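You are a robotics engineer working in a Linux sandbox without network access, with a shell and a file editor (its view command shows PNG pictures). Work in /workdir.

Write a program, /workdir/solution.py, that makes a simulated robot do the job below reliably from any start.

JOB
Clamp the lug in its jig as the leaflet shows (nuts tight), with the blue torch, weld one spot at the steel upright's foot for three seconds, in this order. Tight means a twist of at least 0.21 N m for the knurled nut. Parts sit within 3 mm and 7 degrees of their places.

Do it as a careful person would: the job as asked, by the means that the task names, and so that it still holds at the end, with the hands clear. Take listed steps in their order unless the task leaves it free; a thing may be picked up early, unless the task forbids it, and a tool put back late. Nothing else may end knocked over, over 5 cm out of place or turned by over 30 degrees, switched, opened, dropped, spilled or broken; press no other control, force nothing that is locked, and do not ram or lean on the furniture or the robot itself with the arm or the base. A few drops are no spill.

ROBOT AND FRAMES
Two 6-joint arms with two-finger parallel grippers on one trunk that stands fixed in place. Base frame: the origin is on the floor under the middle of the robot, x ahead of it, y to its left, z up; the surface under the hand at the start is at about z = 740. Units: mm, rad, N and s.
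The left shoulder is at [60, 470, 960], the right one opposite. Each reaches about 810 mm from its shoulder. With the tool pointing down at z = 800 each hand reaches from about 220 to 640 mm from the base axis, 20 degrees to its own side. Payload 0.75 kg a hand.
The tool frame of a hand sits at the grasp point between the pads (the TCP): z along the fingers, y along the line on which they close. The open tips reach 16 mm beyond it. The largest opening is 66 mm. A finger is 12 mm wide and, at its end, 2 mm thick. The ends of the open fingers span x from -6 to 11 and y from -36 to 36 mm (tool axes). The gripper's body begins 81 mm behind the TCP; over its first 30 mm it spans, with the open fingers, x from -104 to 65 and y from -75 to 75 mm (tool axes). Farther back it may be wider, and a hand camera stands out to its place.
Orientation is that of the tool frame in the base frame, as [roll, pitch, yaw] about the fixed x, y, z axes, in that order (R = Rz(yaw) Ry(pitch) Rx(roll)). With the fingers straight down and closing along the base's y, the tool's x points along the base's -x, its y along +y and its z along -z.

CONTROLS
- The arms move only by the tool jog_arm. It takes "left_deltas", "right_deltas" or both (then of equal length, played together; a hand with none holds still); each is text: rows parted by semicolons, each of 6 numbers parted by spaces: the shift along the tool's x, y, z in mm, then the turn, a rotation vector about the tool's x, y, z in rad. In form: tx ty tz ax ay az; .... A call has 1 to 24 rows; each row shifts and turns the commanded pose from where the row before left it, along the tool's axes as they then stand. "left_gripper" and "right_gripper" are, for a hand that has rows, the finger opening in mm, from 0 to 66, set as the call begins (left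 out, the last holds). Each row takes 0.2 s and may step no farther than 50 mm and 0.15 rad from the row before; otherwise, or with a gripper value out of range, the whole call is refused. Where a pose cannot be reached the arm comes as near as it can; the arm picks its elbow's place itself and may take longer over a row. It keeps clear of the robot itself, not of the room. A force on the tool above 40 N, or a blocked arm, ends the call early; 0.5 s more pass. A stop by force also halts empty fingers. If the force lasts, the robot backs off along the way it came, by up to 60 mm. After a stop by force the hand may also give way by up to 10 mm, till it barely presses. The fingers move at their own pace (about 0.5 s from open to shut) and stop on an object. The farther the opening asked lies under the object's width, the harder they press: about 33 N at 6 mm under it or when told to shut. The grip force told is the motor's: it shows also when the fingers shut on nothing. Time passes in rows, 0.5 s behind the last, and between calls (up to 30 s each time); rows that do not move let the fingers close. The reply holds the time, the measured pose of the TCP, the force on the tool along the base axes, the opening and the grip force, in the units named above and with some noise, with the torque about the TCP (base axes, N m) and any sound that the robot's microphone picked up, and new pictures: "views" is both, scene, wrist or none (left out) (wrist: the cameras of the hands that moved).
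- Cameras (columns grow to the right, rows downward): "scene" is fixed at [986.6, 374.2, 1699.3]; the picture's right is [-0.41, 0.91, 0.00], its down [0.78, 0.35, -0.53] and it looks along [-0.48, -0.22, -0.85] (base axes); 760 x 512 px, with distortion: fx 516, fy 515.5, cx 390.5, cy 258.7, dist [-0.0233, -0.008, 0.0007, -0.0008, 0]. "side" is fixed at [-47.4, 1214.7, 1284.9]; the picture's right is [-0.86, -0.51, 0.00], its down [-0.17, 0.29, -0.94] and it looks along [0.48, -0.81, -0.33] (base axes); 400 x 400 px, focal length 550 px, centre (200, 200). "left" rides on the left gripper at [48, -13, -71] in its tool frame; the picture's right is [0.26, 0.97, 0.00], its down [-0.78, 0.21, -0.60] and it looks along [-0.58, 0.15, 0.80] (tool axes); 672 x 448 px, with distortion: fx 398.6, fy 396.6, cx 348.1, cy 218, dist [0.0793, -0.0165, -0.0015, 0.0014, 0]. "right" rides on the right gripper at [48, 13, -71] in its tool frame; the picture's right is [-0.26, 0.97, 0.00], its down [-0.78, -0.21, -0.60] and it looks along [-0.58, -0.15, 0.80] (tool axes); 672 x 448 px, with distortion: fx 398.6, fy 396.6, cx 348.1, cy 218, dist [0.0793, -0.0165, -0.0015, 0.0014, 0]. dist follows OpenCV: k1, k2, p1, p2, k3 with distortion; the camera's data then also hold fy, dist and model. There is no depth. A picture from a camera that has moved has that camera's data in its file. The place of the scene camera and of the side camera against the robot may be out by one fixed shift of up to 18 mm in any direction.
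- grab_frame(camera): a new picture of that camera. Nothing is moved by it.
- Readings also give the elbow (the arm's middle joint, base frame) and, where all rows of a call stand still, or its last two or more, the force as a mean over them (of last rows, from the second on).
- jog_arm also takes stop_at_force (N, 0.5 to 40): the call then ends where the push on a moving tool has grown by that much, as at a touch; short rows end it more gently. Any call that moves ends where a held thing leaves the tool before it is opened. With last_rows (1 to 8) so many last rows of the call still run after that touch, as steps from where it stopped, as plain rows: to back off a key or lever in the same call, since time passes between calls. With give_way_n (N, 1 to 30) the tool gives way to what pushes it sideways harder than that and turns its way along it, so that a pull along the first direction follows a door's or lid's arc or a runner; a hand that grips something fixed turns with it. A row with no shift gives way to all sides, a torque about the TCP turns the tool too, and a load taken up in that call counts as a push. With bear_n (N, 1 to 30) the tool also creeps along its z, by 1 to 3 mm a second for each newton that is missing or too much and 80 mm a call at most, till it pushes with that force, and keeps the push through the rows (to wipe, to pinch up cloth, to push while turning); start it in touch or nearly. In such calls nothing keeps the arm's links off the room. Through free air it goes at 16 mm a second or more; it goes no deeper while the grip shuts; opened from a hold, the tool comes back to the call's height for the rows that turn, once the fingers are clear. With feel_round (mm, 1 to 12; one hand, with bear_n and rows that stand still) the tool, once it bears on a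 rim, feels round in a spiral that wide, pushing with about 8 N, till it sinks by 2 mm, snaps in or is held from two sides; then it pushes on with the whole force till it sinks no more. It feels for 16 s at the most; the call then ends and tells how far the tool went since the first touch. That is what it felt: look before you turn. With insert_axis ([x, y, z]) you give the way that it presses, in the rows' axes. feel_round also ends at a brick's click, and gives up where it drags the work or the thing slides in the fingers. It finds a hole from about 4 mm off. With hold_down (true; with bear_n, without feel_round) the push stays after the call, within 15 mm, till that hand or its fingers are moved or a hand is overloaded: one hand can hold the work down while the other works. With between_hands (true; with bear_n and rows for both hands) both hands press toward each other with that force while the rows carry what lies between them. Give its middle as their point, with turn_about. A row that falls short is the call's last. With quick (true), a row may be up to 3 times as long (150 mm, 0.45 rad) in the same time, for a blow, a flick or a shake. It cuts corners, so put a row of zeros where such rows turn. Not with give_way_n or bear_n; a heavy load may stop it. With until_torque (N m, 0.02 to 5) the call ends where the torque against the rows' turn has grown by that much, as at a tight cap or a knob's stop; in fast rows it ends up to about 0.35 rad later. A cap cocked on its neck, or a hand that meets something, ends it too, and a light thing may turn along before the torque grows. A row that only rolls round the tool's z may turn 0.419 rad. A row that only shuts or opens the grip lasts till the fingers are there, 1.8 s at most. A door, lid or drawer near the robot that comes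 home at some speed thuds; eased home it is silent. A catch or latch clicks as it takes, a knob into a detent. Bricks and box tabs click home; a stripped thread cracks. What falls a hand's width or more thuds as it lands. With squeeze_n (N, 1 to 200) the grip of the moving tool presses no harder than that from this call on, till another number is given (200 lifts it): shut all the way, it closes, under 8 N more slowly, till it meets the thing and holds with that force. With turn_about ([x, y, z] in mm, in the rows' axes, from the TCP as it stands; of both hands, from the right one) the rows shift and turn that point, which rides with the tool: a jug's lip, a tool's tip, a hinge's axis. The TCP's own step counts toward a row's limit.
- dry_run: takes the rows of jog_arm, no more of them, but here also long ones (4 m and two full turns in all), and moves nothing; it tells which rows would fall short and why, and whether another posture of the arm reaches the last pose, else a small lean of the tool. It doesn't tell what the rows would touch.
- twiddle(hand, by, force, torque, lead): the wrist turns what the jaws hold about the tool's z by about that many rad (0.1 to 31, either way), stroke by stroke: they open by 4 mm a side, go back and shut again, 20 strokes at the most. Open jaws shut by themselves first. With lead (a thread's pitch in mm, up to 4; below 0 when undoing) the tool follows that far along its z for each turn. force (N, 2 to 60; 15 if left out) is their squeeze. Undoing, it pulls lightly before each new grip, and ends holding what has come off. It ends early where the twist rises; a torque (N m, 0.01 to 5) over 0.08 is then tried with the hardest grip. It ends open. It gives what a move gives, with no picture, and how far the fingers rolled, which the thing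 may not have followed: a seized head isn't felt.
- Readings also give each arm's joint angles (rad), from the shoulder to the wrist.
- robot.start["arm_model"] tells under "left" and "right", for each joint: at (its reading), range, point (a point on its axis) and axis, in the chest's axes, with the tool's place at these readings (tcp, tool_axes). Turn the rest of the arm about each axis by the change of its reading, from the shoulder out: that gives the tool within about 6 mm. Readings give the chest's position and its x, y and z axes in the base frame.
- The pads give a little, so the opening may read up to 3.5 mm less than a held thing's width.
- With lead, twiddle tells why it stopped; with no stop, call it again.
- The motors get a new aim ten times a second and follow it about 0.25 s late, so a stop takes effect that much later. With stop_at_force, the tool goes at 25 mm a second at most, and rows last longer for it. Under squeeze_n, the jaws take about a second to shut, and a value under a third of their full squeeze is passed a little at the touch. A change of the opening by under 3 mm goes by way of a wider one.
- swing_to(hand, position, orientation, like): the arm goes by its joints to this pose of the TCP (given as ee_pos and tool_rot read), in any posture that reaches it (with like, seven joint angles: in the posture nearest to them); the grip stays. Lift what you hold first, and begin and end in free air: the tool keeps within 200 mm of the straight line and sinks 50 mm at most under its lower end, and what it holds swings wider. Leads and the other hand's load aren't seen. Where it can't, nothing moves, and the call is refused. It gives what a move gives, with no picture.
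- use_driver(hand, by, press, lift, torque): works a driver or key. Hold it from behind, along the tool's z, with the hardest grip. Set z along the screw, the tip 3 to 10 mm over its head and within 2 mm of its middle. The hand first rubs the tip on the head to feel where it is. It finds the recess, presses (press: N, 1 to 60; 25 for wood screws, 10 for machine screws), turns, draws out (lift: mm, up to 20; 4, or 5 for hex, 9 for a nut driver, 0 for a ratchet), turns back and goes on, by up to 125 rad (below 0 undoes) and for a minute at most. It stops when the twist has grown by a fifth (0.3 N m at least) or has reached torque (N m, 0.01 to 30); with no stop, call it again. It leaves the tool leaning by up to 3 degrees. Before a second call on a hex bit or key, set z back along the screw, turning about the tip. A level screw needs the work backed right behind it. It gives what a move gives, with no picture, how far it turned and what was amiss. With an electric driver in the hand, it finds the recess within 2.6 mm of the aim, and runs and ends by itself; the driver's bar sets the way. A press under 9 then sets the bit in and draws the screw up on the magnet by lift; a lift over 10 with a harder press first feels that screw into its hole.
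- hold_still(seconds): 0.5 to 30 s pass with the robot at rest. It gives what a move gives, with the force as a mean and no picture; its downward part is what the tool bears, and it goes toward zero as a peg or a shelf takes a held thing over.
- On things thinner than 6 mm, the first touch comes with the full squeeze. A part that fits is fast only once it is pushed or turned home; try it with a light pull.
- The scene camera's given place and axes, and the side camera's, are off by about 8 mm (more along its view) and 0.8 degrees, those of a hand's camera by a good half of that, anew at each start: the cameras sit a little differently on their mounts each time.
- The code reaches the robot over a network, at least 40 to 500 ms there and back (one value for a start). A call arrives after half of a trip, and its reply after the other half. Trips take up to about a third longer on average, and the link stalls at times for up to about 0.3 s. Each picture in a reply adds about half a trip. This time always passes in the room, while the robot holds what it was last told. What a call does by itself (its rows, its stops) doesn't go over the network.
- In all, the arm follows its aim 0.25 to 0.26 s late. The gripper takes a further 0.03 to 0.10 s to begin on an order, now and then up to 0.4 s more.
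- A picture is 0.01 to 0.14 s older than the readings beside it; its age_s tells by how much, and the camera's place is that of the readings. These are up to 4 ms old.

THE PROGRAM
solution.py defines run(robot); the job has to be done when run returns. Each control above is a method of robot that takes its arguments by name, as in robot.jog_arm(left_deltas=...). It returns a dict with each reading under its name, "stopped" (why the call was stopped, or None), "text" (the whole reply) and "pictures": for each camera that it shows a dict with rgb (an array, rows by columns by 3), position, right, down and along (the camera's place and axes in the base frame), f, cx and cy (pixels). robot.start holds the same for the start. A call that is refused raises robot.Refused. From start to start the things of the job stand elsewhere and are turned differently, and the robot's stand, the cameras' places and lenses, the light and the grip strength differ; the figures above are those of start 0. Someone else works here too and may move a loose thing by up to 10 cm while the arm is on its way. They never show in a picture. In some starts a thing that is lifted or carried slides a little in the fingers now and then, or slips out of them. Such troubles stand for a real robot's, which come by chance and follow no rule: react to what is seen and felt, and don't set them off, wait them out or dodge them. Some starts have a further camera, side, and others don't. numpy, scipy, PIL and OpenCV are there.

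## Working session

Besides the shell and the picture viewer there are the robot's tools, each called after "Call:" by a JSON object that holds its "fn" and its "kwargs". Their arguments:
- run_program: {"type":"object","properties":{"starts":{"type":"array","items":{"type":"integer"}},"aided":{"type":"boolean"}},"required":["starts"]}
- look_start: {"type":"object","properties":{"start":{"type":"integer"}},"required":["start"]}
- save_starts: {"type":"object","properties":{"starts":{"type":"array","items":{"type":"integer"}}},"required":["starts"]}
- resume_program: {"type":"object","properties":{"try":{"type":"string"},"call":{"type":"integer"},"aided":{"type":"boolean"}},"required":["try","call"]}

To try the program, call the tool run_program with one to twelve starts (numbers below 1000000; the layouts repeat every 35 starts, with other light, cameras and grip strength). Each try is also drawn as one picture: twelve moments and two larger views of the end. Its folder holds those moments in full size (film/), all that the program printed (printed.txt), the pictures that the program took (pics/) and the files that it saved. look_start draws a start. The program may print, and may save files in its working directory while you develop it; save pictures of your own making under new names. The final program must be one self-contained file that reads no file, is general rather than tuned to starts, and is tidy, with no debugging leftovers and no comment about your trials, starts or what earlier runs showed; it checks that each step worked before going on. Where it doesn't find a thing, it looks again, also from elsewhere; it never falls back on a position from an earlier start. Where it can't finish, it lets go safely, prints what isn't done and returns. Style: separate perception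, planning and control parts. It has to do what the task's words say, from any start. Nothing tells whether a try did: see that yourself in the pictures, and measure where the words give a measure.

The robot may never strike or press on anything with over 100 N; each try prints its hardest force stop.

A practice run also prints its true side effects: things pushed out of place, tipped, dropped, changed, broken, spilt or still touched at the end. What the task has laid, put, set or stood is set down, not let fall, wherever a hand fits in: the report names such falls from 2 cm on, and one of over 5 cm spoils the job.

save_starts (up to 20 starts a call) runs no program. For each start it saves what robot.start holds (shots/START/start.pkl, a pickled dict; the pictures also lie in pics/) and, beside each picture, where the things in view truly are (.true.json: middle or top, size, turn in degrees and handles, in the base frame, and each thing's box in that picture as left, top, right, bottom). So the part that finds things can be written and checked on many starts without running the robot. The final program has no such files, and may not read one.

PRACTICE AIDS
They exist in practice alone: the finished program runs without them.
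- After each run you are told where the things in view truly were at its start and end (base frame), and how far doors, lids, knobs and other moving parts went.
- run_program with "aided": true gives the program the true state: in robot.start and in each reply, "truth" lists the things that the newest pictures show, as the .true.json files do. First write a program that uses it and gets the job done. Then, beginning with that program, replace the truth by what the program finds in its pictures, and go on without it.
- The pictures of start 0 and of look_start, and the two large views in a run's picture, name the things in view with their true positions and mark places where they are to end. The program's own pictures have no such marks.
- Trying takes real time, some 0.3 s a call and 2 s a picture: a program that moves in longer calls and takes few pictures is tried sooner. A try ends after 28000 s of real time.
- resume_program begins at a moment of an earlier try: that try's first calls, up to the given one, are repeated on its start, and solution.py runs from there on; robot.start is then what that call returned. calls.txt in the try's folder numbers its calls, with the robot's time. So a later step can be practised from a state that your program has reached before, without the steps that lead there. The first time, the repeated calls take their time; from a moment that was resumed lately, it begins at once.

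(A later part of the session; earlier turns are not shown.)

```bash
cd /workdir; cat src/h_arm.py src/e_model.py src/z_run.py
```

```text
# ======================================================================================
# Control: one arm
# ======================================================================================

ROW = 0.2  # seconds


class Arm:
    """Moves an arm through true tool poses. It leads each joint by what weight and friction hold it back."""

    PLAY = np.array([3.5, 3, 2, 1.5, 1, 2]) / 1000
    MOST_PLAY = np.array([6, 15, 15, 1.5, 1, 2]) / 1000

    def __init__(self, robot, hand):
        self.robot, self.hand = robot, hand
        self.chain = Chain(robot.start["arm_model"][hand], robot.start["chest position"])
        self.calibration = Calibration(self.chain)
        self.held, self.hold, self.held_gap = None, None, 0.0  # the thing in the fingers, and its pose in the tool frame
        self._note(robot.start)
        self.mount = true_mount(robot.start["pictures"][hand], self.chain.forward(self.q), self.gap)
        self.anchor()

    @property
    def tool(self):
        return self.calibration.tool(self.q)

    def _note(self, reply):
        position, angles, self.gap, self.force, self.moment = (
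            np.array(reply[f"{self.hand}_{name}"]) for name in ("ee_pos", "tool_rot", "finger_gap", "force", "moment"))
        self.q = self.chain.joints(pose(position, Rotation.from_euler("xyz", angles).as_matrix()))
        self.time, self.heard, self.readings = reply["time"], reply.get("heard", ""), reply[f"{self.hand}_joint angles"]
        if self.held:
            self.held.rest_at(self.tool @ self.hold)

    def anchor(self):
        """Rows go on from the last commanded pose. A swing to where the arm stands makes that pose known."""
        self.command, self.wanted, self.adrift = self.q.copy(), self.q.copy(), True
        self.heading, self.trim, self.play = np.zeros(6), np.zeros(6), self.PLAY.copy()
        command = self.q + self._lag(self.q)
        tool = self.chain.forward(command)
        with contextlib.suppress(self.robot.Refused):
            self._note(self.robot.swing_to(hand=self.hand, position=tool[:3, 3].tolist(), like=self.readings,
                                           orientation=Rotation.from_matrix(tool[:3, :3]).as_euler("xyz").tolist()))
            self.command, self.adrift = command, False
        if self.adrift: note("ADRIFT")  #DBG

    def view(self):
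        view = View(self.robot.grab_frame(camera=self.hand)["pictures"][self.hand], Frame(self.tool), self.mount)
        mask_hand(view, self.tool, self.gap, FINGER_HULLS)
        return view

    def _parted(self, start, end):
        """The postures that lead on from one to another in steps that are short enough for a row."""
        distance, angle = apart(*self.chain.forward(np.array([start, end])))
        if distance < 47 and angle < 8.2:
            return [end]
        return self._parted(start, (start + end) / 2) + self._parted((start + end) / 2, end)

    def _jog(self, commands, opening=None, **options):
        """Send postures as rows; tells why the arm stopped short of the last, if it did."""
        path = [self.command]
        for command in commands:
            path += self._parted(path[-1], command)
        poses = self.chain.forward(np.array(path))
        rows = [" ".join(f"{v:.6f}" for v in to_step(inv(a) @ b)) for a, b in itertools.pairwise(poses)]
        if opening is not None:
            options[f"{self.hand}_gripper"] = float(np.clip(opening, 0, OPEN))
        stopped, self.command = None, path[-1]
        while rows and not stopped:
            try:
                reply = self.robot.jog_arm(**{f"{self.hand}_deltas": ";".join(rows[:24])}, **options)
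            except self.robot.Refused as refusal:
                self.anchor()
                raise Trouble(f"a move was refused ({refusal})") from refusal
            self._note(reply)
            stopped, rows = reply["stopped"] or "short" in reply["text"] and "fell short", rows[24:]
            if self.heard: note("HEARD", self.heard)  #DBG
        if stopped:
            note("STOP", self.hand, reply["stopped"], [l for l in reply["text"].split("\n") if "short" in l])  #DBG
            self.anchor()
        if self.held and (self.gap < 0.4 * self.held_gap or "left the tool" in (stopped or "")):
            thing, self.held = self.held, None
            raise Trouble(f"the {thing.kind.name} slipped out of the fingers")
        return stopped

    def _lag(self, q):
        outward = np.array([np.cos(q[0]), np.sin(q[0]), 0])
        elbow = 0.017 * np.sin(q[1] + q[2]) + 0.004 * self.chain.forward(q)[:3, 2] @ outward
        sag = np.array([0, 0.013 * np.sin(q[1]) + 0.5 * elbow, elbow, 0, 0, 0])
        return self.trim - sag + self.heading * (self.play + 0.5 * np.abs(sag))

    def _learn(self, start, turned_at):
        """After a long move the miss tells of the joints' sag, after a short one also of their play."""
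        miss = self.wanted - self.q
        miss *= 0.7 * (((self.q - turned_at) * self.heading > 0.002) | (miss * self.heading > 0))
        stretch = 1 + np.cos(self.q[2])
        effect = np.array([[2 * stretch, stretch], [stretch, 1]])  # misses of shoulder and elbow that cancel count less
        miss[1:3] = np.linalg.solve(effect + 0.2 * np.eye(2), effect @ miss[1:3])
        if np.abs(self.wanted - start).max() > 0.1:
            self.trim, self.play = self.trim + miss, 0.8 * self.play + 0.2 * self.PLAY
        else:
            play = (self.play + self.heading * miss / 2).clip(0, self.MOST_PLAY)
            self.trim, self.play = self.trim + miss - self.heading * (play - self.play), play

    def follow(self, postures, free=True, start=None, **options):
        """Pass through postures. A move through free air also teaches how far the joints trail."""
        start = self.q if start is None else start
        commands, turned_at, furthest = [], start.copy(), start.copy()
        for q in postures:
            back = (np.abs(q - furthest) > 0.0012) & (np.sign(q - furthest) != self.heading)
            turned_at[back], self.heading[back] = furthest[back], np.sign(q - furthest)[back]
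            furthest = np.where((q - furthest) * self.heading > 0, q, furthest)
            commands.append(q + self._lag(q))
        self.wanted = postures[-1]
        stopped = self._jog(commands + commands[-1:], **options)
        if REC: REC.log[-1]["ctl"] = dict(hand=self.hand, free=free, held=self.held and self.held.kind.name, **{k: getattr(self, k).copy() for k in "q wanted command heading trim play".split()}, start=start)  #DBG
        if free:
            if stopped or apart(*self.chain.forward(np.array([self.q, self.wanted])))[0] > 25 + 25 * self.adrift:
                raise Trouble(f"the {self.hand} arm was held up")
            if self.adrift:
                self.anchor()
            else:
                self._learn(start, turned_at)
        return stopped

    def swing(self, *stops, **options):
        """Go through postures by the joints."""
        postures = []
        for start, end in itertools.pairwise([self.wanted, *stops]):
            poses = self.chain.forward(np.linspace(start, end, 9))
            way = np.sum([apart(a, b) for a, b in itertools.pairwise(poses)], 0)
            count = int(0.99 + max(*way / [36, 6.5], *np.abs(end - start) / 0.2))
            postures += list(np.linspace(start, end, count + 1)[1:])
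        postures = [self.wanted, *postures[:-1], stops[-1]]
        ease_in, ease_out = 0.7 * postures[0] + 0.3 * postures[1], 0.7 * postures[-1] + 0.3 * postures[-2]
        self.follow([ease_in, *postures[1:-1], ease_out, postures[-1]], **options)

    def glide(self, *tools, pace=12.0, **options):
        """Go along straight lines through tool poses, `pace` mm a row."""
        postures, last = [], self.tool
        for tool in tools:
            if self.calibration.margin(tool) < -0.12:
                raise Trouble(f"a pose is out of the {self.hand} arm's reach")
            distance, angle = apart(last, tool)
            count = 1 + int(max(distance / pace, angle / 5))
            postures += [self.calibration.joints(nudged(last, mismatch(last, tool) * k / count))
                         for k in range(1, count + 1)]
            last = tool
        return self.follow(postures, **options)

    def steer(self, sideways, down=0.0):
        """A fine move on from the last one. Where it can, the wrist, which has the least play, does the sideways part."""
        tool = self.calibration.tool(self.wanted)
        wrist = backed(tool, self.chain.links[2])[:3, 3]
        lever = apply(tool, PAD)[2] - wrist[2]
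        swung = shift(*sideways) @ tool
        if lever < -90:
            swung = pose(wrist) @ from_step([0, 0, 0, -sideways[1] / lever, sideways[0] / lever, 0]) @ pose(-wrist) @ tool
        down = max(0.0, down + (swung - tool)[2, 3])
        postures = [self.calibration.joints(shift(z=-mm) @ swung) for mm in np.linspace(0, down, 2 + int(down / 1.3))]
        return self.follow(postures, free=False, start=self.wanted)

    def settle(self, tool, within):
        """Creep up on a tool pose till the fingertips are there, or bear on something."""
        for leniency in (1, 1, 1.2, 1.5, 2, 2.5):
            if apart(self.tool @ pose(PAD), tool @ pose(PAD))[0] < within * leniency or self.force[2] > 12:
                break
            self.glide(tool, pace=1)

    def grip(self, opening, rows=2, **options):
        self._jog([self.command] * rows, opening, **options)

    def right_up(self, mm):
        """Loosen the grip on a thing that is canted in its slot, and push it outward, so that it slides in."""
        self.held = None
        self.grip(self.gap + 9)
        for _ in range(3):
            self.steer((mm / 3, 0))

    def let_go(self):
        self.held = None
        self.grip(self.gap + 14)
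        away = backed(self.tool, 35)
        self.glide(away if self.calibration.margin(away) > -0.1 else shift(z=15) @ self.tool, pace=5, free=False)
        self.grip(OPEN, rows=1)



# ======================================================================================
# Perception: where an arm truly is
# ======================================================================================

class Chain:
    """An arm's kinematics, for one posture or an array of them.

    The joints are: the waist's bearing, the upper arm's lean from the vertical, the elbow's bend,
    the forearm's roll, the wrist's bend and the tool's roll.
    """

    LOW = np.array([-2.0, -0.6, 0.30, -2.3, 0.22, -3.0])
    HIGH = np.array([2.0, 1.44, 2.6, 2.3, 2.15, 3.0])
    LEAN = 1.40  # the upper arm leans no farther; what it lacks to HIGH is made up by canting the hand
    OUTERMOST = np.array([(0, 75, -81), (0, -75, -81), (65, 0, -81), (-104, 0, -110), (0, 0, -200)], float)
    TRUNK_X = 192.0  # the robot keeps these points of its hands ahead of this

    def __init__(self, model, chest):
        points = np.array([model["point"][k] for k in (1, 3, 5)] + [model["tcp"]])
        self.shoulder = points[0] + np.round(chest)
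        self.links = np.linalg.norm(np.diff(points, axis=0), axis=1)

    def forward(self, q):
        forearm = turns(2, q[..., 0]) @ turns(1, q[..., 1] + q[..., 2])
        parts = (turns(2, q[..., 0]) @ turns(1, q[..., 1]), forearm,
                 forearm @ turns(2, q[..., 3]) @ turns(1, q[..., 4]) @ turns(2, q[..., 5]))
        T = np.zeros(q.shape[:-1] + (4, 4))
        T[..., :3, :3], T[..., 3, 3] = parts[2], 1
        T[..., :3, 3] = self.shoulder + sum(R[..., 2] * length for R, length in zip(parts, self.links))
        return T

    def joints(self, T):
        """The posture for a tool pose; for one out of reach the elbow comes out nearly straight."""
        upper, fore, hand = self.links
        x, y, z = np.moveaxis(T[..., :3, 3] - T[..., :3, 2] * hand - self.shoulder, -1, 0)
        waist = np.arctan2(y, x)
        elbow = np.arccos(np.clip((x * x + y * y + z * z - upper ** 2 - fore ** 2) / (2 * upper * fore), -1, 0.99))
        lean = np.arctan2(np.hypot(x, y), z) - np.arctan2(fore * np.sin(elbow), upper + fore * np.cos(elbow))
        M = np.swapaxes(turns(2, waist) @ turns(1, lean + elbow), -1, -2) @ T[..., :3, :3]
        return np.stack([waist, lean, elbow, np.arctan2(M[..., 1, 2], M[..., 0, 2]),
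                         np.arccos(M[..., 2, 2].clip(-1, 1)), np.arctan2(M[..., 2, 1], -M[..., 2, 0])], -1)

    def elbow(self, q):
        return self.shoulder + (turns(2, q[..., 0]) @ turns(1, q[..., 1]))[..., 2] * self.links[0]

    def margin(self, q):
        """How far (rad) a posture is from the nearest limit; the hand's room before the trunk counts as one."""
        x, _, z = np.moveaxis(apply_each(self.forward(q), self.OUTERMOST), -1, 0)
        room = (x - self.TRUNK_X + (z - 850).clip(0, 20)).min(-1)
        return np.minimum(np.minimum(q - self.LOW, self.HIGH - q).min(-1), room / 100)


def mismatch(A, B):
    """The shift and the turn, along the base's axes, that lead from poses A to poses B."""
    spin = Rotation.from_matrix(B[..., :3, :3] @ np.swapaxes(A[..., :3, :3], -1, -2)).as_rotvec()
    return np.concatenate([B[..., :3, 3] - A[..., :3, 3], spin], -1)


def nudged(T, step):
    return pose(T[:3, 3] + step[:3], Rotation.from_rotvec(step[3:]).as_matrix() @ T[:3, :3])


class Calibration:
    """Learns from sightings of the jig where the tool is at given readings.

    Its terms are the joints' offsets, the sag of shoulder and elbow, a shift and a turn of the base, and a shift
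    of the tool. What they leave unexplained is spread smoothly over nearby postures.
    """

    PRIOR = np.r_[np.radians([1.5, 1.0, 1.2, 3.0, 1.8, 2.2, 0.3, 0.3]), 11, 11, 0.7, 2, 0.5, 0.5, 0.7]
    REST = spread(0.7, 0.2)
    SMOOTH = np.array([0.6, 0.4, 0.6, 0.8, 0.7, 1.5])
    MEMORY = 60

    def __init__(self, chain):
        self.chain, self.terms, self.sightings = chain, np.zeros(len(self.PRIOR)), []
        self.origin = np.array([450.0, 0.0, 740.0])  # the world's origin in the base frame, until the jig is found

    def _base(self, terms):
        return rz(terms[11]) @ pose(terms[8:11] - self.origin)

    def _offsets(self, q, terms):
        sag = np.zeros_like(q)
        sag[..., 1], sag[..., 2] = terms[6] * np.sin(q[..., 1]), terms[7] * np.sin(q[..., 1] + q[..., 2])
        return terms[:6] + sag

    def _model(self, q, terms):
        return self._base(terms) @ self.chain.forward(q + self._offsets(q, terms)) @ pose(terms[12:])

    def _slopes(self, q):
        now = self._model(q, self.terms)
        return np.stack([mismatch(now, self._model(q, self.terms + d)).ravel() * 100
                         for d in np.diag(self.PRIOR) / 100], -1)

    def _kinship(self, a, b):
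        near = np.exp(-0.5 * (((a[:, None] - b[None]) / self.SMOOTH) ** 2).sum(-1))
        return np.kron(near, np.diag(self.REST ** 2))

    def add(self, q, tool, covariance):
        self.sightings.append((q, tool, 4 * covariance + np.diag(spread(0.15, 0.04) ** 2)))
        if len(self.sightings) > self.MEMORY:
            distances = [np.abs((s[0] - q) / self.SMOOTH).sum() for s in self.sightings[:-1]]
            del self.sightings[int(np.argmin(distances))]
        self.postures, tools, noises = map(np.array, zip(*self.sightings))
        rest = self._kinship(self.postures, self.postures) + block_diag(*noises)
        for _ in range(2):
            self.slopes = self._slopes(self.postures)
            self.factor = cho_factor(self.slopes @ self.slopes.T + rest)
            misses = mismatch(self._model(self.postures, self.terms), tools).ravel()
            self.pull = cho_solve(self.factor, misses + self.slopes @ (self.terms / self.PRIOR))
            self.terms = self.PRIOR * (self.slopes.T @ self.pull)

    def _rest(self, q):
        return self._kinship(q[None], self.postures) @ self.pull if self.sightings else np.zeros(6)

    def tool(self, q):
        return nudged(self._model(q, self.terms), self._rest(q))

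    def limbs(self, q):
        """The tool's poses and the elbow's places for an array of postures."""
        return self._model(q, self.terms), apply(self._base(self.terms), self.chain.elbow(q + self.terms[:6]))

    def doubt(self, q):
        """How far (mm, degrees) the tool may be from where it is thought to be."""
        slopes = self._slopes(q)
        covariance = slopes @ slopes.T + np.diag(self.REST ** 2)
        if self.sightings:
            link = slopes @ self.slopes.T + self._kinship(q[None], self.postures)
            covariance -= link @ cho_solve(self.factor, link.T)
        doubts = np.sqrt(np.diag(covariance))
        return doubts[:3].max(), np.degrees(doubts[3:].max())

    def rough_joints(self, tools):
        """The readings for tool poses, within a millimetre or two, and their margins."""
        true = self.chain.joints(inv(self._base(self.terms)) @ tools @ pose(-self.terms[12:]))
        q = true - self._offsets(true - self.terms[:6], self.terms)
        return q, np.minimum(self.chain.margin(q), true[..., 2] - Chain.LOW[2])

    def joints(self, tool):
        """The readings for one tool pose. At the end of its reach the hand is canted about the fingertips."""
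        tool = nudged(tool, -self._rest(self.rough_joints(tool)[0]))
        pivot, cants = pose(apply(tool, PAD)) @ rz(bearing(tool[:3, 1])), np.linspace(-8, 8, 65)
        postures = self.rough_joints(pivot @ ry(cants) @ inv(pivot) @ tool)[0]
        return postures[np.argmin(postures[:, 1].clip(Chain.LEAN) + 0.003 * abs(cants))]

    def margin(self, *tools):
        return np.min([self.rough_joints(tool)[1] for tool in tools], 0)




def run(robot):
    job = Job(robot)
    steps = job.steps()
    try:
        job.survey()
        while steps:
            job.persist(steps[0][1])
            steps.pop(0)
    except (Trouble, robot.Refused) as trouble:
        print(f"Stopped: {trouble}. Not done: {'; '.join(name for name, _ in steps)}.")
    finally:
        for anywhere in (False, True):
            with contextlib.suppress(Trouble, robot.Refused):
                job.free_hands(anywhere)
                break
```

```bash
cd /workdir; W=190 ./pr 042:1279 340 412 | head -70; cat exp/m_6.py
```

```text
342 watch right moved [0.08 0.13 1.08 -0.33 0.34 -0.17] [0.70 236, 0.69 595, 0.62 26] F [11.9 9.8 -1.3]
342 watch left moved [0.33 -0.38 0.74 0.05 0.09 0.05] [0.73 251, 0.74 483, 0.79 18] F [-4. 2.8 1.1]
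342 gusset [20.79 17.45 43.65 -0.71 -16.43 -0.54] slip [0.98 0.16 -1.86 0.29 -0.01 0.19] TRUE [16. 18. 57.] 0.0 16
345 watch right moved [0.17 0.25 0.09 0.16 0.13 -0.05] [0.69 233, 0.64 669, 0.00 0] F [11.3 10.2 -2.3]
345 watch left moved [0.36 -0.68 0.59 0.03 0.03 0.02] [0.72 252, 0.72 482, 0.67 19] F [-4. 2.8 1.1]
345 gusset [23.09 14.42 39.34 0.04 -16.19 0.02] slip [0.04 0. -0.06 -0. 0.16 -0.] TRUE [19. 15. 53.] 0.0 16
345 SINK [0.16 2.12 11.64 0.04 0.31 0.02] pressed 0.0 0 q1 1.291
348 watch right moved [0.02 0.16 0.06 0.3 0.22 0.04] [0.69 226, 0.63 668, 0.00 0] F [-8.3 -6.3 0.8]
348 watch left moved [0.44 -0.94 0.7 0.01 -0.01 -0.01] [0.73 252, 0.72 479, 0.67 19] F [-4. 2.8 1.1]
348 gusset [21.73 11.1 38.85 -0.77 -15.86 0.21] slip [0.03 0. -0.06 0. 0.17 0.] TRUE [17. 12. 52.] 1.0 16
348 SINK [-1.19 -1.2 11.15 -0.79 0.64 0.1] pressed 0.0 0 q1 1.288
351 watch right moved [0.2 0.37 0.01 0.29 0.17 0.07] [0.69 224, 0.64 668, 0.00 0] F [-9.9 -9.1 -0.1]
351 watch left moved [0.52 -1.05 0.79 -0.01 -0.02 -0.03] [0.72 252, 0.72 483, 0.69 19] F [-4. 2.8 1.1]
351 gusset [23.19 11.55 38.85 -0.86 -16.08 -0.01] slip [0.04 0. -0.1 -0. 0.18 0.] TRUE [19. 12. 52.] 1.0 16
351 SINK [0.27 -0.75 11.15 -0.85 0.42 -0.13] pressed 0.0 1 q1 1.292
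354 watch right moved [0.41 0.13 0.03 0.19 0.11 -0.05] [0.66 232, 0.63 671, 0.00 0] F [-1. 0. 1.1]
354 watch left moved [0.6 -1.09 0.69 -0.05 -0.04 -0.07] [0.72 251, 0.72 484, 0.67 20] F [-4. 2.8 1.1]
354 gusset [23.67 13.54 39.1 -0.55 -16.23 -0.09] slip [0.01 -0. -0.03 0. 0.1 0.] TRUE [19. 14. 52.] 1.0 16
354 SINK [0.74 1.24 11.4 -0.53 0.27 -0.17] pressed 0.0 2 q1 1.294
357 watch right moved [0.16 0.35 -0.17 0.17 0.15 0.04] [0.67 217, 0.62 671, 0.01 0] F [4.7 3. 2.1]
357 watch left moved [0.71 -1.09 0.61 -0.1 -0.05 -0.11] [0.71 250, 0.72 468, 0.71 14] F [-4. 2.8 1.1]
357 gusset [22.93 12.94 35.09 -0.61 -16.05 -0.12] slip [-0.05 0.01 0.45 -0.06 0.05 0.06] TRUE [18. 13. 49.] 1.0 16
357 SINK [0. 0.64 7.39 -0.58 0.45 -0.2] pressed 0.0 2 q1 1.292
360 watch right moved [0.08 0.31 -0.12 0.2 0.15 0.01] [0.65 217, 0.62 674, 0.00 0] F [-0.6 -0.8 1.8]
360 watch left moved [0.74 -1.37 0.69 -0.07 -0.05 -0.12] [0.72 251, 0.72 473, 0.68 18] F [-4. 2.8 1.1]
360 gusset [23.61 12.78 34.94 -0.7 -16.23 -0.07] slip [0.02 0. -0.02 -0. 0.08 0.] TRUE [19. 13. 49.] 1.0 16
360 SINK [0.68 0.48 7.24 -0.68 0.27 -0.17] pressed 3.3 2 q1 1.294
363 watch right moved [0.13 0.37 -0.5 0.15 0.17 0.1] [0.68 212, 0.59 667, 0.00 0] F [3.1 3.3 1.3]
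363 watch left moved [0.81 -1.6 0.65 -0.08 -0.08 -0.13] [0.72 249, 0.72 465, 0.74 14] F [-4. 2.8 1.1]
363 gusset [24.07 12.25 33.66 -0.75 -16.32 -0.1] slip [-0. -0. -0.04 0. 0.01 -0.] TRUE [20. 13. 47.] 1.0 16
363 choose gusset [23.75 13.88 32.51 0.12 -14.66 0.37] [0.78 12, 0.00 0] [1.4 -2.1 0.2 1.1 -2.2 -0.1 -1.4 0.5 -2.6 -0.5 1.2] TRUE [20. 13. 47.] 1.0 16
363 watch right moved [0.13 0.38 -0.5 0.14 0.16 0.1] [0.68 212, 0.60 667, 0.00 0] F [3.1 3.3 1.3]
363 watch left moved [0.82 -1.59 0.64 -0.08 -0.08 -0.13] [0.72 249, 0.72 465, 0.74 14] F [-4. 2.8 1.1]
363 gusset [24.07 12.26 33.65 -0.75 -16.32 -0.09] slip [-0. -0. -0.04 0. 0.01 -0.] TRUE [20. 13. 47.] 1.0 16
363 TROUBLE the gusset does not show in the fingers
== checkpoint trouble call 363 t=847
375 locate gusset [-38.06 -90.93 7.16 0.24 -0.31 -13.34] moved [2.97 1.41 -0.24 0.22 -0.32 -7.45] 0.51 106 0.51 106 TRUE [-41. -92. 22.] -5.0 0
378 PATCHES [-41.03 -92.34 21.8] [(2.9, -42.0, -102.0), (1.2, -41.0, -92.0), (1.1, -61.0, -139.0), (2.4, 58.0, 373.0), (0.5, 47.0, 332.0)] TRUE [-41. -92. 22.] -5.0 0
385 choose gusset [-40.79 -91.18 7.9 0.25 0.09 -5.24] [0.80 89, 0.78 130, 0.74 77] [-2.2 6.5 6.5 1. 4.6 0.1 -0.2 0.1 0.2 0.6 0.5] TRUE [-41. -92. 22.] -5.0 0
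389 PATCHES [-40.77 -91.25 22.3] [(2.9, -42.0, -101.0), (1.2, -41.0, -91.0), (1.2, -62.0, -139.0), (2.4, 58.0, 373.0), (0.5, 47.0, 331.0)] TRUE [-41. -92. 22.] -5.0 0
396 choose gusset [-40.63 -90.97 7.85 0.29 0.05 -5.17] [0.82 88, 0.77 130, 0.76 77] [-2. 6.5 6.5 4.7 2.1 -0.5 0.9 1.1 1.2 -0. -0.2] TRUE [-41. -92. 22.] -5.0 0
== checkpoint recovered call 396 t=942
396 MOVE gusset right final 8.9 pinch 2 askew 0 head 85 lean 10 camz -0.2 -> head 34 lean 18 camz -0.2
398 locate gusset [-40.04 -90.09 7.75 0.35 0.13 -6.32] moved [0.58 0.88 -0.1 0.07 0.08 -1.15] 0.68 37 0.68 37 TRUE [-41. -92. 22.] -5.0 0
400 locate gusset [-40.12 -91.21 8.11 0.48 0.19 -5.08] moved [-0.08 -1.12 0.36 0.13 0.05 1.23] 0.63 104 0.63 104 TRUE [-41. -92. 22.] -5.0 0
406 gripped 5.1 [-0.45 -0.29 0.28 0.19 -0.15 -0.02]
== checkpoint taken call 407 t=979
408 TROUBLE a pose is out of the right arms reach
== checkpoint trouble call 408 t=982

LIMIT=1700
def body(job):
    do(job,[0,5,6,7,8,12] if JIG_AT[1]<-50 else [0,1,2]); print('ALL DONE')
```

```bash
cd /workdir; cat src/f_bench.py; ls runs/042_start1279 | grep -E "v03(4|5|6)" 
```

```text
# ======================================================================================
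# Perception: the things on the table
# ======================================================================================

WORK_AREA = np.array([[-280.0, -630.0], [290.0, 620.0]])
TABLE_EDGE = -185.0  # its x on the robot's side
TALLEST = 125.0  # no thing in the work area reaches this high
SEEN, SURE = 0.45, 0.58  # the share of its edges that a thing has to show where it is expected, and elsewhere


class Thing(Body):
    """A thing whose frame rides on a second one: the fingertips, or a level frame that a set of things shares."""

    def __init__(self, kind, base, local=np.eye(4)):
        super().__init__(kind.shape, Frame(local, None, base))
        self.kind = kind

    @property
    def place(self):
        return self.frame.world

    @property
    def middle(self):
        return apply(self.place, self.shape.middle)

    def rest_at(self, place):
        base = pose(apply(place, self.shape.middle))
        self.frame = Frame(inv(base) @ place, None, Frame(base))

    def sits_on(self, seat):
        """Whether it is in its place on the jig; a nut may still be at the top of its stud."""
        limits = spread([2, 2, 7.5], [5, 5, 8]) if self.kind is NUT else spread(2, 5)
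        return any(np.all(abs(to_step(inv(seat) @ self.place @ twin)) < limits) for twin in self.kind.twins)


def new_set(kind):
    base = Frame(np.eye(4))
    return [Thing(member, base, local) for member, local in SETS[kind]]


def scatter(points, attitudes, blur, count):
    """Random poses: near one of the points, in one of the attitudes, and turned any way about the vertical."""
    places = CHANCE.choice(points, count) + CHANCE.normal(0, 1, (count, 3)) * blur
    return pose(places) @ rz(CHANCE.uniform(0, 360, count)) @ CHANCE.choice(np.array(attitudes), count)


def in_work_area(points, edge=-np.inf):
    return np.all(points[..., :2] == points[..., :2].clip(*WORK_AREA), -1) & (points[..., 0] > edge)


def room_at(points, things):
    """How far points are from the nearest of the things, up to 50 mm."""
    room = np.full(points.shape[:-1], 50.0)
    for thing in things:
        near = np.linalg.norm(points - thing.place[:3, 3], axis=-1) < thing.shape.size + 50
        for prism in thing.shape.prisms if near.any() else ():
            room[near] = np.minimum(room[near], prism.distance(apply(inv(thing.place @ prism.place), points[near])))
    return room


def shown(fit, body=None, view=None, points=15, least=SEEN):
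    share, count = fit.support(body, view)
    return share > least and count > points


def evidence(fit):
    share, count = fit.support()
    return (share - 0.4) * count ** 0.5


class Bench:
    """What is known of the jig and of the things around it."""

    def __init__(self):
        self.jig = Thing(JIG, Frame(np.eye(4)))
        self.things = [self.jig]
        self.fixed = [self.jig]
        self.surveyed = False

    def loose(self, kind):
        return [t for t in self.things if t.kind is kind and t not in self.fixed]

    def fix(self, thing, seat):
        thing.rest_at(shift(*(thing.place - seat)[:2, 3].clip(-0.3, 0.3)) @ seat)
        self.fixed.append(thing)

    def besides(self, *things):
        return [t for t in self.things if t not in things]

    def set_of(self, thing):
        return [t for t in self.things if t.frame.parent is thing.frame.parent]

    def skyline(self, points, held):
        """How high the things near each point may reach."""
        heights = np.full(points.shape[:-1], 0.0 if self.surveyed else TALLEST)
        for thing in self.besides(held):
            near = np.linalg.norm(points[..., :2] - thing.place[:2, 3], axis=-1) < 1.3 * thing.shape.size + 30
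            heights[near] = heights[near].clip(apply(thing.place, thing.shape.corners)[:, 2].max())
        return heights

    def _with_hiders(self, things):
        return things + [Body(t.shape, t.frame, 0) for t in self.besides(*things)
                         if any(apart(t.place, other.place)[0] < t.shape.size + 110 for other in things)]

    def find_jig(self, view):
        """Where the tool that took a view is in the jig's frame, if the view shows the jig."""
        ahead = pose(view.at_height([view.centre * [1, 0.6]], 0)[0])
        place = hunt([view], JIG.shape, ahead @ from_step(step_grid([170, 170, 0, 0, 0, 18], [10, 10, 1, 1, 1, 4.5])))[0]
        view.frame = Frame(inv(place) @ view.frame.world, spread([40, 40, 15], 5))
        search([view], [self.jig], view.frame, step_grid([6, 6, 18, 0, 0, 3], [2, 2, 3, 1, 1, 1]), 6)
        fit = Fit([view], [self.jig], (16, 12, 8, 6, 4, 3))
        show(fit, "find_jig"); note("find_jig", "%.2f %d" % fit.support())  #DBG
        return view.frame.world if shown(fit, points=120, least=SURE) else None

    def _clues(self, view, kind, height):
        """Places on the table worth a closer look: patches of a kind's colour or, for bare steel, edges."""
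        mask = view.tinted(kind.tint) if kind.tint else view.edge_maps(2).max(0) > 0.35
        mask = (mask & (view.sight == View.FAR)).astype(np.uint8)
        for known in self.things:
            corners = apply(known.place, known.shape.corners + 3 * unit(known.shape.corners - known.shape.middle))
            if known.kind is kind and view.depths(corners).min() > 20:
                cv2.fillConvexPoly(mask, cv2.convexHull(view.project(corners).astype(np.int32)), 0)
        if not mask.any():
            return np.zeros((0, 3))
        if kind.tint:
            _, _, stats, centres = cv2.connectedComponentsWithStats(mask)
            points = view.at_height(centres[1:], height)
            extents = np.sqrt(stats[1:, cv2.CC_STAT_AREA]) * view.depths(points) / view.focal[0] / kind.shape.radius
            points = points[(extents > 0.3) & (extents < 2.5)]
        else:
            points = view.at_height(np.argwhere(mask)[:, ::-1], height)
        near = np.linalg.norm(points - view.camera[:3, 3], axis=1) < 340 + 3 * kind.shape.radius
        return points[near & in_work_area(points, -np.inf if kind.tint else TABLE_EDGE)] * [1, 1, 0]

    def _choose(self, views, members, places, level):
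        """Put a set of things where its first one, at one of the places, fits the views best. Gives that fit."""
        first, base, options = members[0], members[0].frame.parent, []
        rivals = [t for t in self.besides(first) if t.kind is first.kind]
        for place in [*places, None]:
            place = max(options, key=lambda option: option[0])[1] if place is None else place
            if len(members) == 1:
                first.rest_at(place)
                base = first.frame.parent
            base.local = base.expected = place @ inv(first.frame.local)
            base.sigma = spread([20, 20, 3], [0.5, 0.5, 20]) if level else spread(20, 20)
            for view in views[:-1]:
                view.frame = Frame(view.frame.expected, spread(1.5, 0.3))
            fit = Fit(views, self._with_hiders(members), (8, 5, 3))
            options.append((evidence(fit) - 100 * any(np.linalg.norm(t.middle - first.middle) < 12 for t in rivals), place))
            base.sigma, base.expected = None, base.local
        show(fit, first.kind.name); note("choose", first.kind.name, six(first.place), ["%.2f %d" % fit.support(None, v) for v in views], np.array([o[0] for o in options[:-1]]).round(1), versus(first))  #DBG
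        return fit

    def _lying(self, thing, clues, count):
        """Random poses in which a thing could lie near the clues: flat or leaning, on the table or on what is there."""
        shape = thing.shape
        tilts = from_step(CHANCE.normal(0, spread(0, 1), (300, 6)) * CHANCE.choice([0, 12, 60], (300, 1)))
        attitudes = [shape.resting(tilt @ rest) for tilt in tilts for rest in thing.kind.rests]
        if thing.kind is TORCH:  # it may also lie across its stand
            attitudes += list(shift(45, 0, 75) @ from_step(CHANCE.normal(0, spread(12, [25, 8, 0]), (1500, 6))))
        places = scatter(clues * [1, 1, 0], attitudes, [min(25, 4 + 0.15 * shape.radius)] * 2 + [0], count)
        low, high = places[:, :2, 3].min(0) - 2 * shape.size, places[:, :2, 3].max(0) + 2 * shape.size
        cells = np.moveaxis(np.mgrid[low[0]:high[0]:6, low[1]:high[1]:6, 2:60:4], 0, -1)
        relief = ((room_at(cells, self.besides(thing)) < 0) * (cells[..., 2] + 2)).max(-1)
        corners = apply_each(places, shape.corners[::1 + len(shape.corners) // 40])
        below = relief[tuple(np.round((corners[..., :2] - low) / 6).astype(int).T)].T
        places[:, 2, 3] += (below - corners[..., 2]).max(1).clip(0) * CHANCE.uniform(0, 3, count).clip(0, 1)
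        return places

    def spot(self, view, members, fallen):
        """Look for a set of things, or for one that may lie any way up. Gives the share of it that is in sight."""
        kind = members[0].kind
        standing = kind.shape.resting(kind.rests[0]) if fallen else SETS[kind][0][1]
        if fallen and not kind.tint:
            view.discount(self.things, 2.3 * kind.shape.radius * view.focal[0] / (view.camera[2, 3] - 20))
        clues = self._clues(view, kind, apply(standing, kind.shape.middle)[2] + 5 if kind.tint else 15)
        if not len(clues):
            return 0.0
        if fallen:
            guesses = self._lying(members[0], clues, 15000 if kind.tint else 50000)
        else:
            guesses = scatter(clues, [standing], [min(25, 0.3 * kind.shape.radius)] * 2 + [0], 12000)
        fit = self._choose([view], members, hunt([view], kind.shape, guesses, not fallen), not fallen)
        found = shown(fit, members[0], points=25) and shown(fit, least=SURE) and self.borne(members[0], 25)
        points = apply(members[0].place, kind.shape.edges[:, :3])
        return found * view.shows(view.project(points), view.depths(points)).mean()

    def borne(self, thing, doubt=7):
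        """Whether a thing, whose place is in `doubt` by some mm, may rest on the table or on other things."""
        points = apply(thing.place, thing.shape.edges[:, :3])
        room = min(points[:, 2].min(), room_at(points, self.besides(thing)).min())
        return thing.kind is TORCH or -doubt < room < doubt + 5

    def examine(self, views, thing, clues):
        """Measure, from several sides, how a thing lies near the clues. Tells whether it is there."""
        nearby = pose(thing.middle) @ from_step(CHANCE.normal(0, spread(5, 10), (1000, 6))) @ pose(-thing.middle)
        guesses = np.vstack([nearby @ thing.place, self._lying(thing, clues, 30000)])
        fit = self._choose(views, [thing], [thing.place, *hunt(views, thing.shape, guesses, False)], False)
        whole = sum(Trace(view, thing, [thing]).weights.sum() for view in views)
        return (self.borne(thing) and shown(fit, points=0.55 * whole, least=SURE)
                and all(shown(fit, None, view, 0) for view in views[-2:]))

    def changes(self, before, after, balls, radius):
        """Patches in which a fixed camera sees something new beside the balls, each as its strength and its points."""
        after.frame.sigma = spread(40, 1)
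        search([after], self.things, after.frame, step_grid([50, 50, 0, 0, 0, 0], [2, 2, 1, 1, 1, 1]), 2)
        sizes = (balls[:, 3] + 12) * after.focal[0] / after.depths(balls[:, :3]).clip(100)
        for centre, size in zip(after.project(balls[:, :3]).clip(-1e4, 1e4), sizes):
            cv2.circle(after.sight, np.round(centre).astype(int), int(size), 0, -1)
        news = after.news(before)
        points, patches = after.at_height(np.argwhere(news >= 0)[:, ::-1], 15), []
        strengths = news[news >= 0] * in_work_area(points, TABLE_EDGE)
        while strengths.max(initial=0) > 0.4 and len(patches) < 8:
            near = np.linalg.norm(points - points[strengths.argmax()], axis=1) < radius + 15
            patches.append((strengths.max(), points[near & (strengths > 0.5 * strengths.max())]))
            strengths[near] = 0
        if REC: cv2.imwrite(f"v{REC.n:04d}a_change.png", np.hstack([after.rgb[..., ::-1], cv2.applyColorMap(np.uint8((news * 128).clip(0, 255)), cv2.COLORMAP_JET)]))  #DBG
        return patches

    def refit_hold(self, views, arm):
        """Find a thing that has slid or turned far in the fingers."""
        steps = step_grid([16, 0, 16, 0, 100, 0], [2, 1, 2, 1, 5, 1])
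        guesses = views[arm].frame.world @ pose(PAD) @ from_step(steps) @ pose(-PAD) @ arm.hold
        views = {other: view for other, view in views.items() if other is not arm} | {arm: views[arm]}
        places = hunt(views.values(), arm.held.shape, guesses, False)
        if shown(self._choose(list(views.values()), [arm.held], [arm.held.place, *places], False), points=50):
            arm.hold = inv(views[arm].frame.world) @ arm.held.place

    def locate(self, view, thing, span, least=SEEN):
        """Measure a resting thing anew, as the arm that took the view finds it. Tells whether it is there."""
        members, base = self.set_of(thing), thing.frame.parent
        bodies, before = self._with_hiders(members), (thing.frame, base.local, thing.frame.local)
        is_round = thing.kind is NUT and abs(thing.place[2, 2]) > 0.95
        twist = 0 if is_round else span * 35 / max(t.shape.radius for t in members)
        base.sigma = spread([20, 20, 2.5], [0.5, 0.5, 0.05 + 3 * twist])
        steps = step_grid([span, span, 3, 0, 0, twist], [span / 8, span / 8, 3, 1, 1, twist / 4 + 0.01])
        search([view], bodies, base, steps, 5)
        if len(members) > 1 and thing.kind is not BOARD:
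            thing.frame.sigma = spread([2, 1, 0.3], 0.7)
        fit = Fit([view], bodies, (8, 6, 4, 3))
        base.sigma = thing.frame.sigma = None
        show(fit, thing.kind.name); note("locate", thing.kind.name, six(thing.place), "moved", deg(mismatch(before[1] @ before[2], thing.place)), "%.2f %d" % fit.support(thing), "%.2f %d" % fit.support(), versus(thing))  #DBG
        if thing.kind in (CLAMP, PLATE) and len(members) == 1:  # only their holes tell their ends apart
            fit = self._choose([view], members, [thing.place, thing.place @ rz(180)], True)
        if shown(fit, thing, points=0 if len(members) > 1 else 15) and shown(fit, least=least):
            return True
        thing.frame, base.local, thing.frame.local = before
        return False

    def confirm(self, views, thing, seat):
        """Measure a thing that should rest on a seat. Tells whether it does."""
        fit = self.watch(views, self.fixed, thing)
        note("SET", thing.kind.name, thing.sits_on(seat), "%.2f %d" % fit.support(thing), deg(mismatch(seat, thing.place)))  #DBG
        return shown(fit, thing) and thing.sits_on(seat)

    @staticmethod
    def bead(view):
        """Whether a bead breaks the even line of the corner."""
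        along, across = np.meshgrid(np.arange(-26.0, 27), np.arange(-6.0, 7))
        points = CORNER + np.stack([along, across.clip(None, 0), across.clip(0)], -1)
        pixels = view.project(points.reshape(-1, 3)).reshape(*along.shape, 2)
        strip = cv2.remap(view.tones, pixels.astype(np.float32), None, cv2.INTER_LINEAR)
        marks = abs(strip - np.median(strip, 1, keepdims=True)).mean((0, 2))
        note("BEAD", np.convolve(marks, np.ones(6) / 6, "valid").max(), np.median(marks), marks.argmax() - 26)  #DBG
        if REC: u, v = view.project(CORNER[None])[0].astype(int); cv2.imwrite(f"bead_{REC.n}.png", view.rgb[max(0, v - 45):v + 45, max(0, u - 70):u + 70, ::-1])  #DBG
        return np.convolve(marks, np.ones(6) / 6, "valid").max() > 2 * np.median(marks) + 3

    def watch(self, views, anchors, unsure=None, learn=True):
        """Place the arms' cameras by things at rest, and with them what the hands hold and one thing that may have moved.

        `views` maps arms to their views. With `learn`, sightings of the jig go into the arms' calibration.
        """
        held = [arm.held for arm in views if arm.held]
        for arm, view in views.items():
            if arm.held:
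                arm.held.frame = Frame(pose(-PAD) @ arm.hold, None, Frame(pose(PAD), None, view.frame))
        bodies = self._with_hiders(anchors + held + [unsure] * (unsure is not None))
        for arm, view in reversed(views.items()):
            mm, degrees = arm.calibration.doubt(arm.q)
            view.frame.sigma = spread(1.5 * mm + 0.7, 1.5 * degrees + 0.15)
            if mm > 2.5 or degrees > 0.7:
                spans = np.repeat([min(12, 3 * mm), min(10, 3 * degrees)], 3)
                search([view], bodies, view.frame, step_grid(spans, np.maximum(spans / [1, 1, 1, 6, 6, 3], 1)), 12, anchors)
            steps = step_grid([3, 3, 4, 1.5, 1.5, 2], [1.5, 1.5, 2, 0.75, 0.75, 1])
            search(views.values() if arm.held else [view], bodies, view.frame, steps, 4, anchors + held * bool(arm.held))
        slips = [(thing, thing.frame, spread([0.1, 0.2, 0.1], [3, 0.1, 0.1]), step_grid([0, 0, 0, 8, 0, 0], [1] * 6))
                 for thing in anchors if thing.kind is UPRIGHT]  # it rocks in its slot
        slips += [(thing, thing.frame.parent, spread([3, 0.4, 3], [1, 8, 1]),
                   step_grid([6, 0, 6, 0, 14, 0], [1, 1, 1, 1, 2, 1])) for thing in held]
        if unsure:
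            slips.append((unsure, unsure.frame, spread([2, 2, 6], [2, 2, 0.1 if unsure.kind is NUT else 4]),
                          step_grid([3, 3, 10, 0, 0, 0], [1] * 6)))
        for thing, frame, sigma, steps in slips:
            frame.sigma = sigma
            unmoved, moved = (search(views.values(), bodies, frame, each, 4, [thing]) for each in (0 * steps[:1], steps))
            if thing in held and not learn and moved < unmoved + 0.06:
                frame.local, frame.sigma = frame.expected, sigma / 8
        fit = Fit(list(views.values()), bodies, (8, 6, 4, 3))
        for arm, view in views.items():
            tool = view.frame.world
            if learn and shown(fit, self.jig, view, 60) and shown(fit, None, view):
                axes = np.kron(np.eye(2), tool[:3, :3])
                arm.calibration.add(arm.q, tool, axes @ view.frame.covariance @ axes.T)
            if arm.held and shown(fit, arm.held, least=0.4):
                arm.hold = inv(tool) @ arm.held.place
            note("watch", arm.hand, "moved", deg(mismatch(view.frame.expected, tool)), ["%.2f %d" % fit.support(t, view) for t in [anchors[0], None] + held + [unsure] * (unsure is not None)], "F", arm.force)  #DBG
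        for t in held + [unsure] * (unsure is not None): note("   ", t.kind.name, six(t.place), "slip", six(inv(t.frame.parent.expected) @ t.frame.parent.local), versus(t))  #DBG
        show(fit, "watch")  #DBG
        for frame in [view.frame for view in views.values()] + [slip[1] for slip in slips]:
            frame.sigma = None
        return fit


v0342a_watch.png
v0342b_watch.png
v0345a_watch.png
v0345b_watch.png
v0348a_watch.png
v0348b_watch.png
v0351a_watch.png
v0351b_watch.png
v0354a_watch.png
v0354b_watch.png
v0357a_watch.png
v0357b_watch.png
v0360a_watch.png
v0360b_watch.png
v0363a_gusset.png
v0363a_watch.png
v0363b_gusset.png
v0363b_watch.png
```

```bash
cd /workdir; cat src/b_shapes.py
```

```text
# ======================================================================================
# The things of the job. Each frame has z up and its origin on the face that the thing rests on.
# ======================================================================================

JIG_TOP = 20.0
PLATE_TOP = JIG_TOP + 8.0
STUD_X, STUD_TOP = 73.7, JIG_TOP + 27.5
NOZZLE = shift(84) @ ry(135) @ shift(z=71.5)  # the nozzle's mouth on the torch, with z pointing out of it
CRADLE = shift(z=76)  # the torch in its stand


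def block(x, y, length, width, z0, z1, **trust):
    return Prism(rectangle(x, y, length, width), z0, z1, **trust)


def peg(x, y, diameter, flat, z0, z1):
    """A pin whose chamfer leaves a flat top."""
    return [Prism(circle(x, y, diameter), z0, z1 - 0.8, top=0, foot=0.3, sides=0.6),
            Prism(circle(x, y, flat), z1 - 0.8, z1, foot=0, sides=0)]


def jig_shape():
    prisms = [block(0, 0, 249.6, 129.6, 0, JIG_TOP - 0.9, foot=0.4)]
    for end in (-1, 1):
        prisms += peg(48 * end, -19, 7.6, 6.2, JIG_TOP, JIG_TOP + 7)
        prisms += peg(STUD_X * end, 0, 7.7, 6.4, JIG_TOP, STUD_TOP)
        prisms += peg(98 * end, 0, 5.9, 4.8, PLATE_TOP, JIG_TOP + 18.7)
        prisms += [block(98 * end, 0, 23.0, 25.2, JIG_TOP, PLATE_TOP - 0.2, foot=0.4)]
        prisms += [Prism(circle(112.3 * end, y, 10.2), JIG_TOP, JIG_TOP + 3.6, top=0.5, foot=0, sides=0)
                   for y in (-52.4, 52.4)]
    return Shape(*prisms)


def board_shape():
    return Shape(block(0, 0, 190, 190, 0, 7.7), block(0, 45, 190, 80, 7.7, 16.2),
                 *[block(x, -50, 8, 70, 7.7, 20, top=0.5, foot=0.3) for x in (-35, 35)],
                 *[block(x, 45, 6, length, 16.2, 16.3, top=1e-6, foot=0, sides=0)
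                   for x, length in ((-60, 40), (0, 16), (60, 16))])


def plate_shape():
    holes = [circle(x, -19, 8.6) for x in (-48, 48)] + [rectangle(x, 12, 6.6, 16.6) for x in (-25, 25)]
    return Shape(Prism(rectangle(0, 0, 120, 58), 0, 8, holes + [rectangle(0, -6, 40.6, 6.6)], foot=0.5))


def gusset_shape():
    outline = [(-15, 0), (-8, 0), (-8, -7.4), (8, -7.4), (8, 0), (15, 0), (15, 9.8), (-5, 36.2), (-15, 36.2)]
    return Shape(Prism(outline, -3, 3, place=rz(90) @ rx(90)))


def upright_shape():
    arc = np.radians(np.linspace(21, 159, 13))
    side = np.array([(20, -7.4), (20, 0), (35, 0), (35, 11.8)])
    outline = np.vstack([side, 21.8 * np.c_[np.cos(arc), np.sin(arc)] + [0, 42.4], side[::-1] * [-1, 1]])
    return Shape(Prism(outline, -3, 3, [circle(0, 43.2, 16.3)], rx(90)))


def torch_shape():
    """The torch's origin lies on the handle's axis under the trigger, and x points to the nozzle."""
    def rounded(size, radius):
        return np.vstack([circle(x, y, 2 * radius, phase=180 + 90 * k)[:7]
                          for k, (x, y) in enumerate(rectangle(0, 0, size - 2 * radius, size - 2 * radius))])
    return Shape(Prism(rounded(32, 8.6), -107, 15, place=ry(90), top=0, foot=0),
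                 Prism(rounded(24, 4), -112, 20, place=ry(90), top=0.3, foot=0.3, sides=0),
                 block(0, 0, 35.3, 15.6, 16, 22.4, sides=0),
                 Prism(circle(0, 0, 18), -141, -113, place=ry(90), top=0, foot=0, sides=0),
                 Prism(circle(0, 0, 21.8), 21, 37.6, place=ry(90), foot=0),
                 Prism(circle(0, 0, 11.8), 37.6, 80, place=ry(90), top=0),
                 Prism(circle(0, 0, 17.9), -44, -14, place=NOZZLE, top=0),
                 Prism(circle(0, 0, 13.9), -3, 0, place=NOZZLE, foot=0))


def stand_shape():
    side = np.array([(22, 4.7), (22, 62), (28.4, 76.4), (24.2, 76.4), (17.5, 62), (17.5, 60)])
    fork = np.vstack([side, side[::-1] * [-1, 1]])
    return Shape(block(-41.5, 0, 137.6, 68.6, 0, 4.7, foot=0.5),
                 *[Prism(fork, x - 4, x + 4, place=rz(90) @ rx(90), top=0.5, foot=0.5) for x in (-92.2, 10.8)])


def hose_shape():
    """The room that the hose takes where it hangs from the torch in its stand to the table; it isn't looked for."""
    path = np.array([(83, 0, 76), (26, -2, 66), (-32, -18, 40), (-72, -52, 16), (-84, -88, 8)])
    return Shape(*[Prism(rectangle(0, 0, 28, 18), -4, np.linalg.norm(way) + 4, top=0, foot=0, sides=1e-6,
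                         place=pose(start) @ rz(bearing(way)) @ ry(np.degrees(np.arccos(unit(way)[2]))))
                   for start, way in zip(path, np.diff(path, axis=0))])


@dataclass(eq=False)
class Pinch:
    """A way to hold a thing: the fingertips meet along the y axis of a frame, and come from its upper half."""
    frame: np.ndarray
    width: float
    cost: float = 0.0
    spare: float = 14.0  # how much wider the fingers come
    lean: float = 90.0  # how far they may lean about that axis
    level: bool = False  # whether the hand has to work level to set the thing upright


@dataclass(eq=False)
class Kind:
    name: str
    shape: Shape
    tint: tuple = None  # the logarithms of red over green and of green over blue
    pinches: tuple = ()
    rests: tuple = (shift(),)  # the attitudes in which it stays on a table, the upright one first
    twins: tuple = (shift(),)  # turns that leave it the same
    entry: float = 0.0  # how high above its seat it meets its pins or its slot
    caught: float = 0.0  # from what height on these guide it
    depth: float = 0.0  # to what height it sinks by itself
    aside: float = 0.0  # how far along y it keeps off its neighbours on the way down
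    cant: float = 0.0  # by how many degrees it may be canted and still enter its slot


JIG = Kind("jig", jig_shape())
STAND = Kind("stand", stand_shape())
HOSE = Kind("hose", hose_shape())
BOARD = Kind("board", board_shape(), tint=(0.18, 0.29))
PLATE = Kind("plate", plate_shape(), entry=7, caught=6.7, twins=(shift(), shift(z=8) @ ry(180)),
             pinches=[Pinch(shift(x, 0, 6.5), 58, abs(x) / 30) for x in (0, -25, 25)])
CLAMP = Kind("clamp", Shape(Prism(rectangle(0, 0, 62, 22), 0, 12, [circle(-4, 0, 9), circle(20, 0, 7)])),
             tint=(0.8, 0.1), entry=19.5, caught=11.3, twins=(shift(), shift(z=12) @ rx(180)),
             rests=(shift(), rx(90), ry(90), ry(-90)),
             pinches=[Pinch(shift(x, 0, z), 22, abs(x) / 150) for x, z in ((0, 7), (-12, 9), (-23, 9), (20, 9))]
             + [Pinch(shift(z=7) @ rz(90), 62, 2), Pinch(shift(z=6) @ rx(90), 12)])
NUT = Kind("nut", Shape(Prism(circle(0, 0, 29.0), 6, 18, [circle(0, 0, 9.2)]),
                        Prism(circle(0, 0, 16.4), 0, 6, [circle(0, 0, 9.2)], top=0)),
           tint=(0.16, 0.66), entry=8, caught=7, depth=6, twins=rz(np.arange(0, 360, 15)),
           rests=(shift(), ry(90), ry(180), ry(44)),
           pinches=[Pinch(shift(z=10.5) @ rx(side), 29.5) for side in (0, 180)])
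UPRIGHT = Kind("upright", upright_shape(), entry=7.3, caught=4, aside=-4,
               twins=(shift(), rz(180)), rests=(shift(), rx(90), ry(111)),
               pinches=[Pinch(shift(z=56), 6), Pinch(shift(z=6) @ ry(180), 6, 2, lean=62)]
               + [Pinch(shift(15 * side, 0, 28) @ ry(69 * side), 6, 2, lean=45) for side in (-1, 1)]
               # lying flat, it is taken by its tab, or with one finger in its eye
               + [Pinch(shift(0, y, -7) @ rx(-90) @ rz(90), 40, 5.5 + y / 30, lean=62) for y in (0.6, 3)]
               + [Pinch(shift(0, y, 14.2) @ rx(-90), 43.2, 4 + y / 30, spare=10, lean=41) for y in (0.6, 3)]
               + [Pinch(shift(z=43.2) @ ry(angle) @ shift(0, 0.5, 13.9) @ rx(-90), 15.3, 4, spare=10, lean=10, level=True)
                  for angle in (0, -35, 35, -69, 69)])
GUSSET = Kind("gusset", gusset_shape(), entry=7.3, caught=4, aside=9, cant=18,
              rests=(shift(), ry(90), ry(-90), rx(90), rx(-127)),
              pinches=[Pinch(shift(0, -3, 16) @ rz(90), 6), Pinch(shift(0, -2, 6) @ rz(90) @ ry(180), 6, 2)]
              + [Pinch(shift(0, 12, 12) @ rz(90), 6, 3, lean=10)]  # this one leaves most room for the upright
              + [Pinch(shift(x, 0, 5), 30, 4 + abs(x) / 30) for x in (-3.6, -0.9, 0.9, 3.6)]
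              + [Pinch(shift(3.3 * side, y, z) @ ry(90 * side) @ rz(angle), width, 5, lean=62)
                 for side in (-1, 1) for y, z, angle, width in ((0, 5, 0, 30), (-6.5, 14.4, 90, 43.6))])
TORCH = Kind("torch", torch_shape(), tint=(-0.32, -0.46), entry=17, rests=(ry(-9), rx(90), rx(-90)),
             pinches=[Pinch(shift(-45, 0, -5), 32)])

# What stands together at the start. The first of each set is found by its colour, which lies around the set's origin.
SETS = {BOARD: [(BOARD, shift()), (PLATE, shift(0, -50, 20)), (UPRIGHT, shift(-60, 45, 16.6) @ rz(90)),
                (GUSSET, shift(0, 45.5, 16.6)), (GUSSET, shift(60, 45.5, 16.6))],
        TORCH: [(TORCH, shift(45) @ CRADLE), (STAND, shift(45)), (HOSE, shift(-180))],
        CLAMP: [(CLAMP, shift())],
        NUT: [(NUT, shift())]}

# The leaflet: each part and its seat on the jig, in order.
LEAFLET = [(PLATE, shift(z=JIG_TOP)),
           (CLAMP, shift(STUD_X + 4, 0, PLATE_TOP)), (CLAMP, rz(180) @ shift(STUD_X + 4, 0, PLATE_TOP)),
           (NUT, shift(STUD_X, 0, PLATE_TOP + 12)), (NUT, shift(-STUD_X, 0, PLATE_TOP + 12)),
           (UPRIGHT, shift(0, -6, PLATE_TOP)),
           (GUSSET, shift(25, 12.3, PLATE_TOP)), (GUSSET, shift(-25, 12.3, PLATE_TOP))]
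CORNER = np.array([0.0, -9.0, PLATE_TOP])  # the upright's foot, on the side without gussets
```

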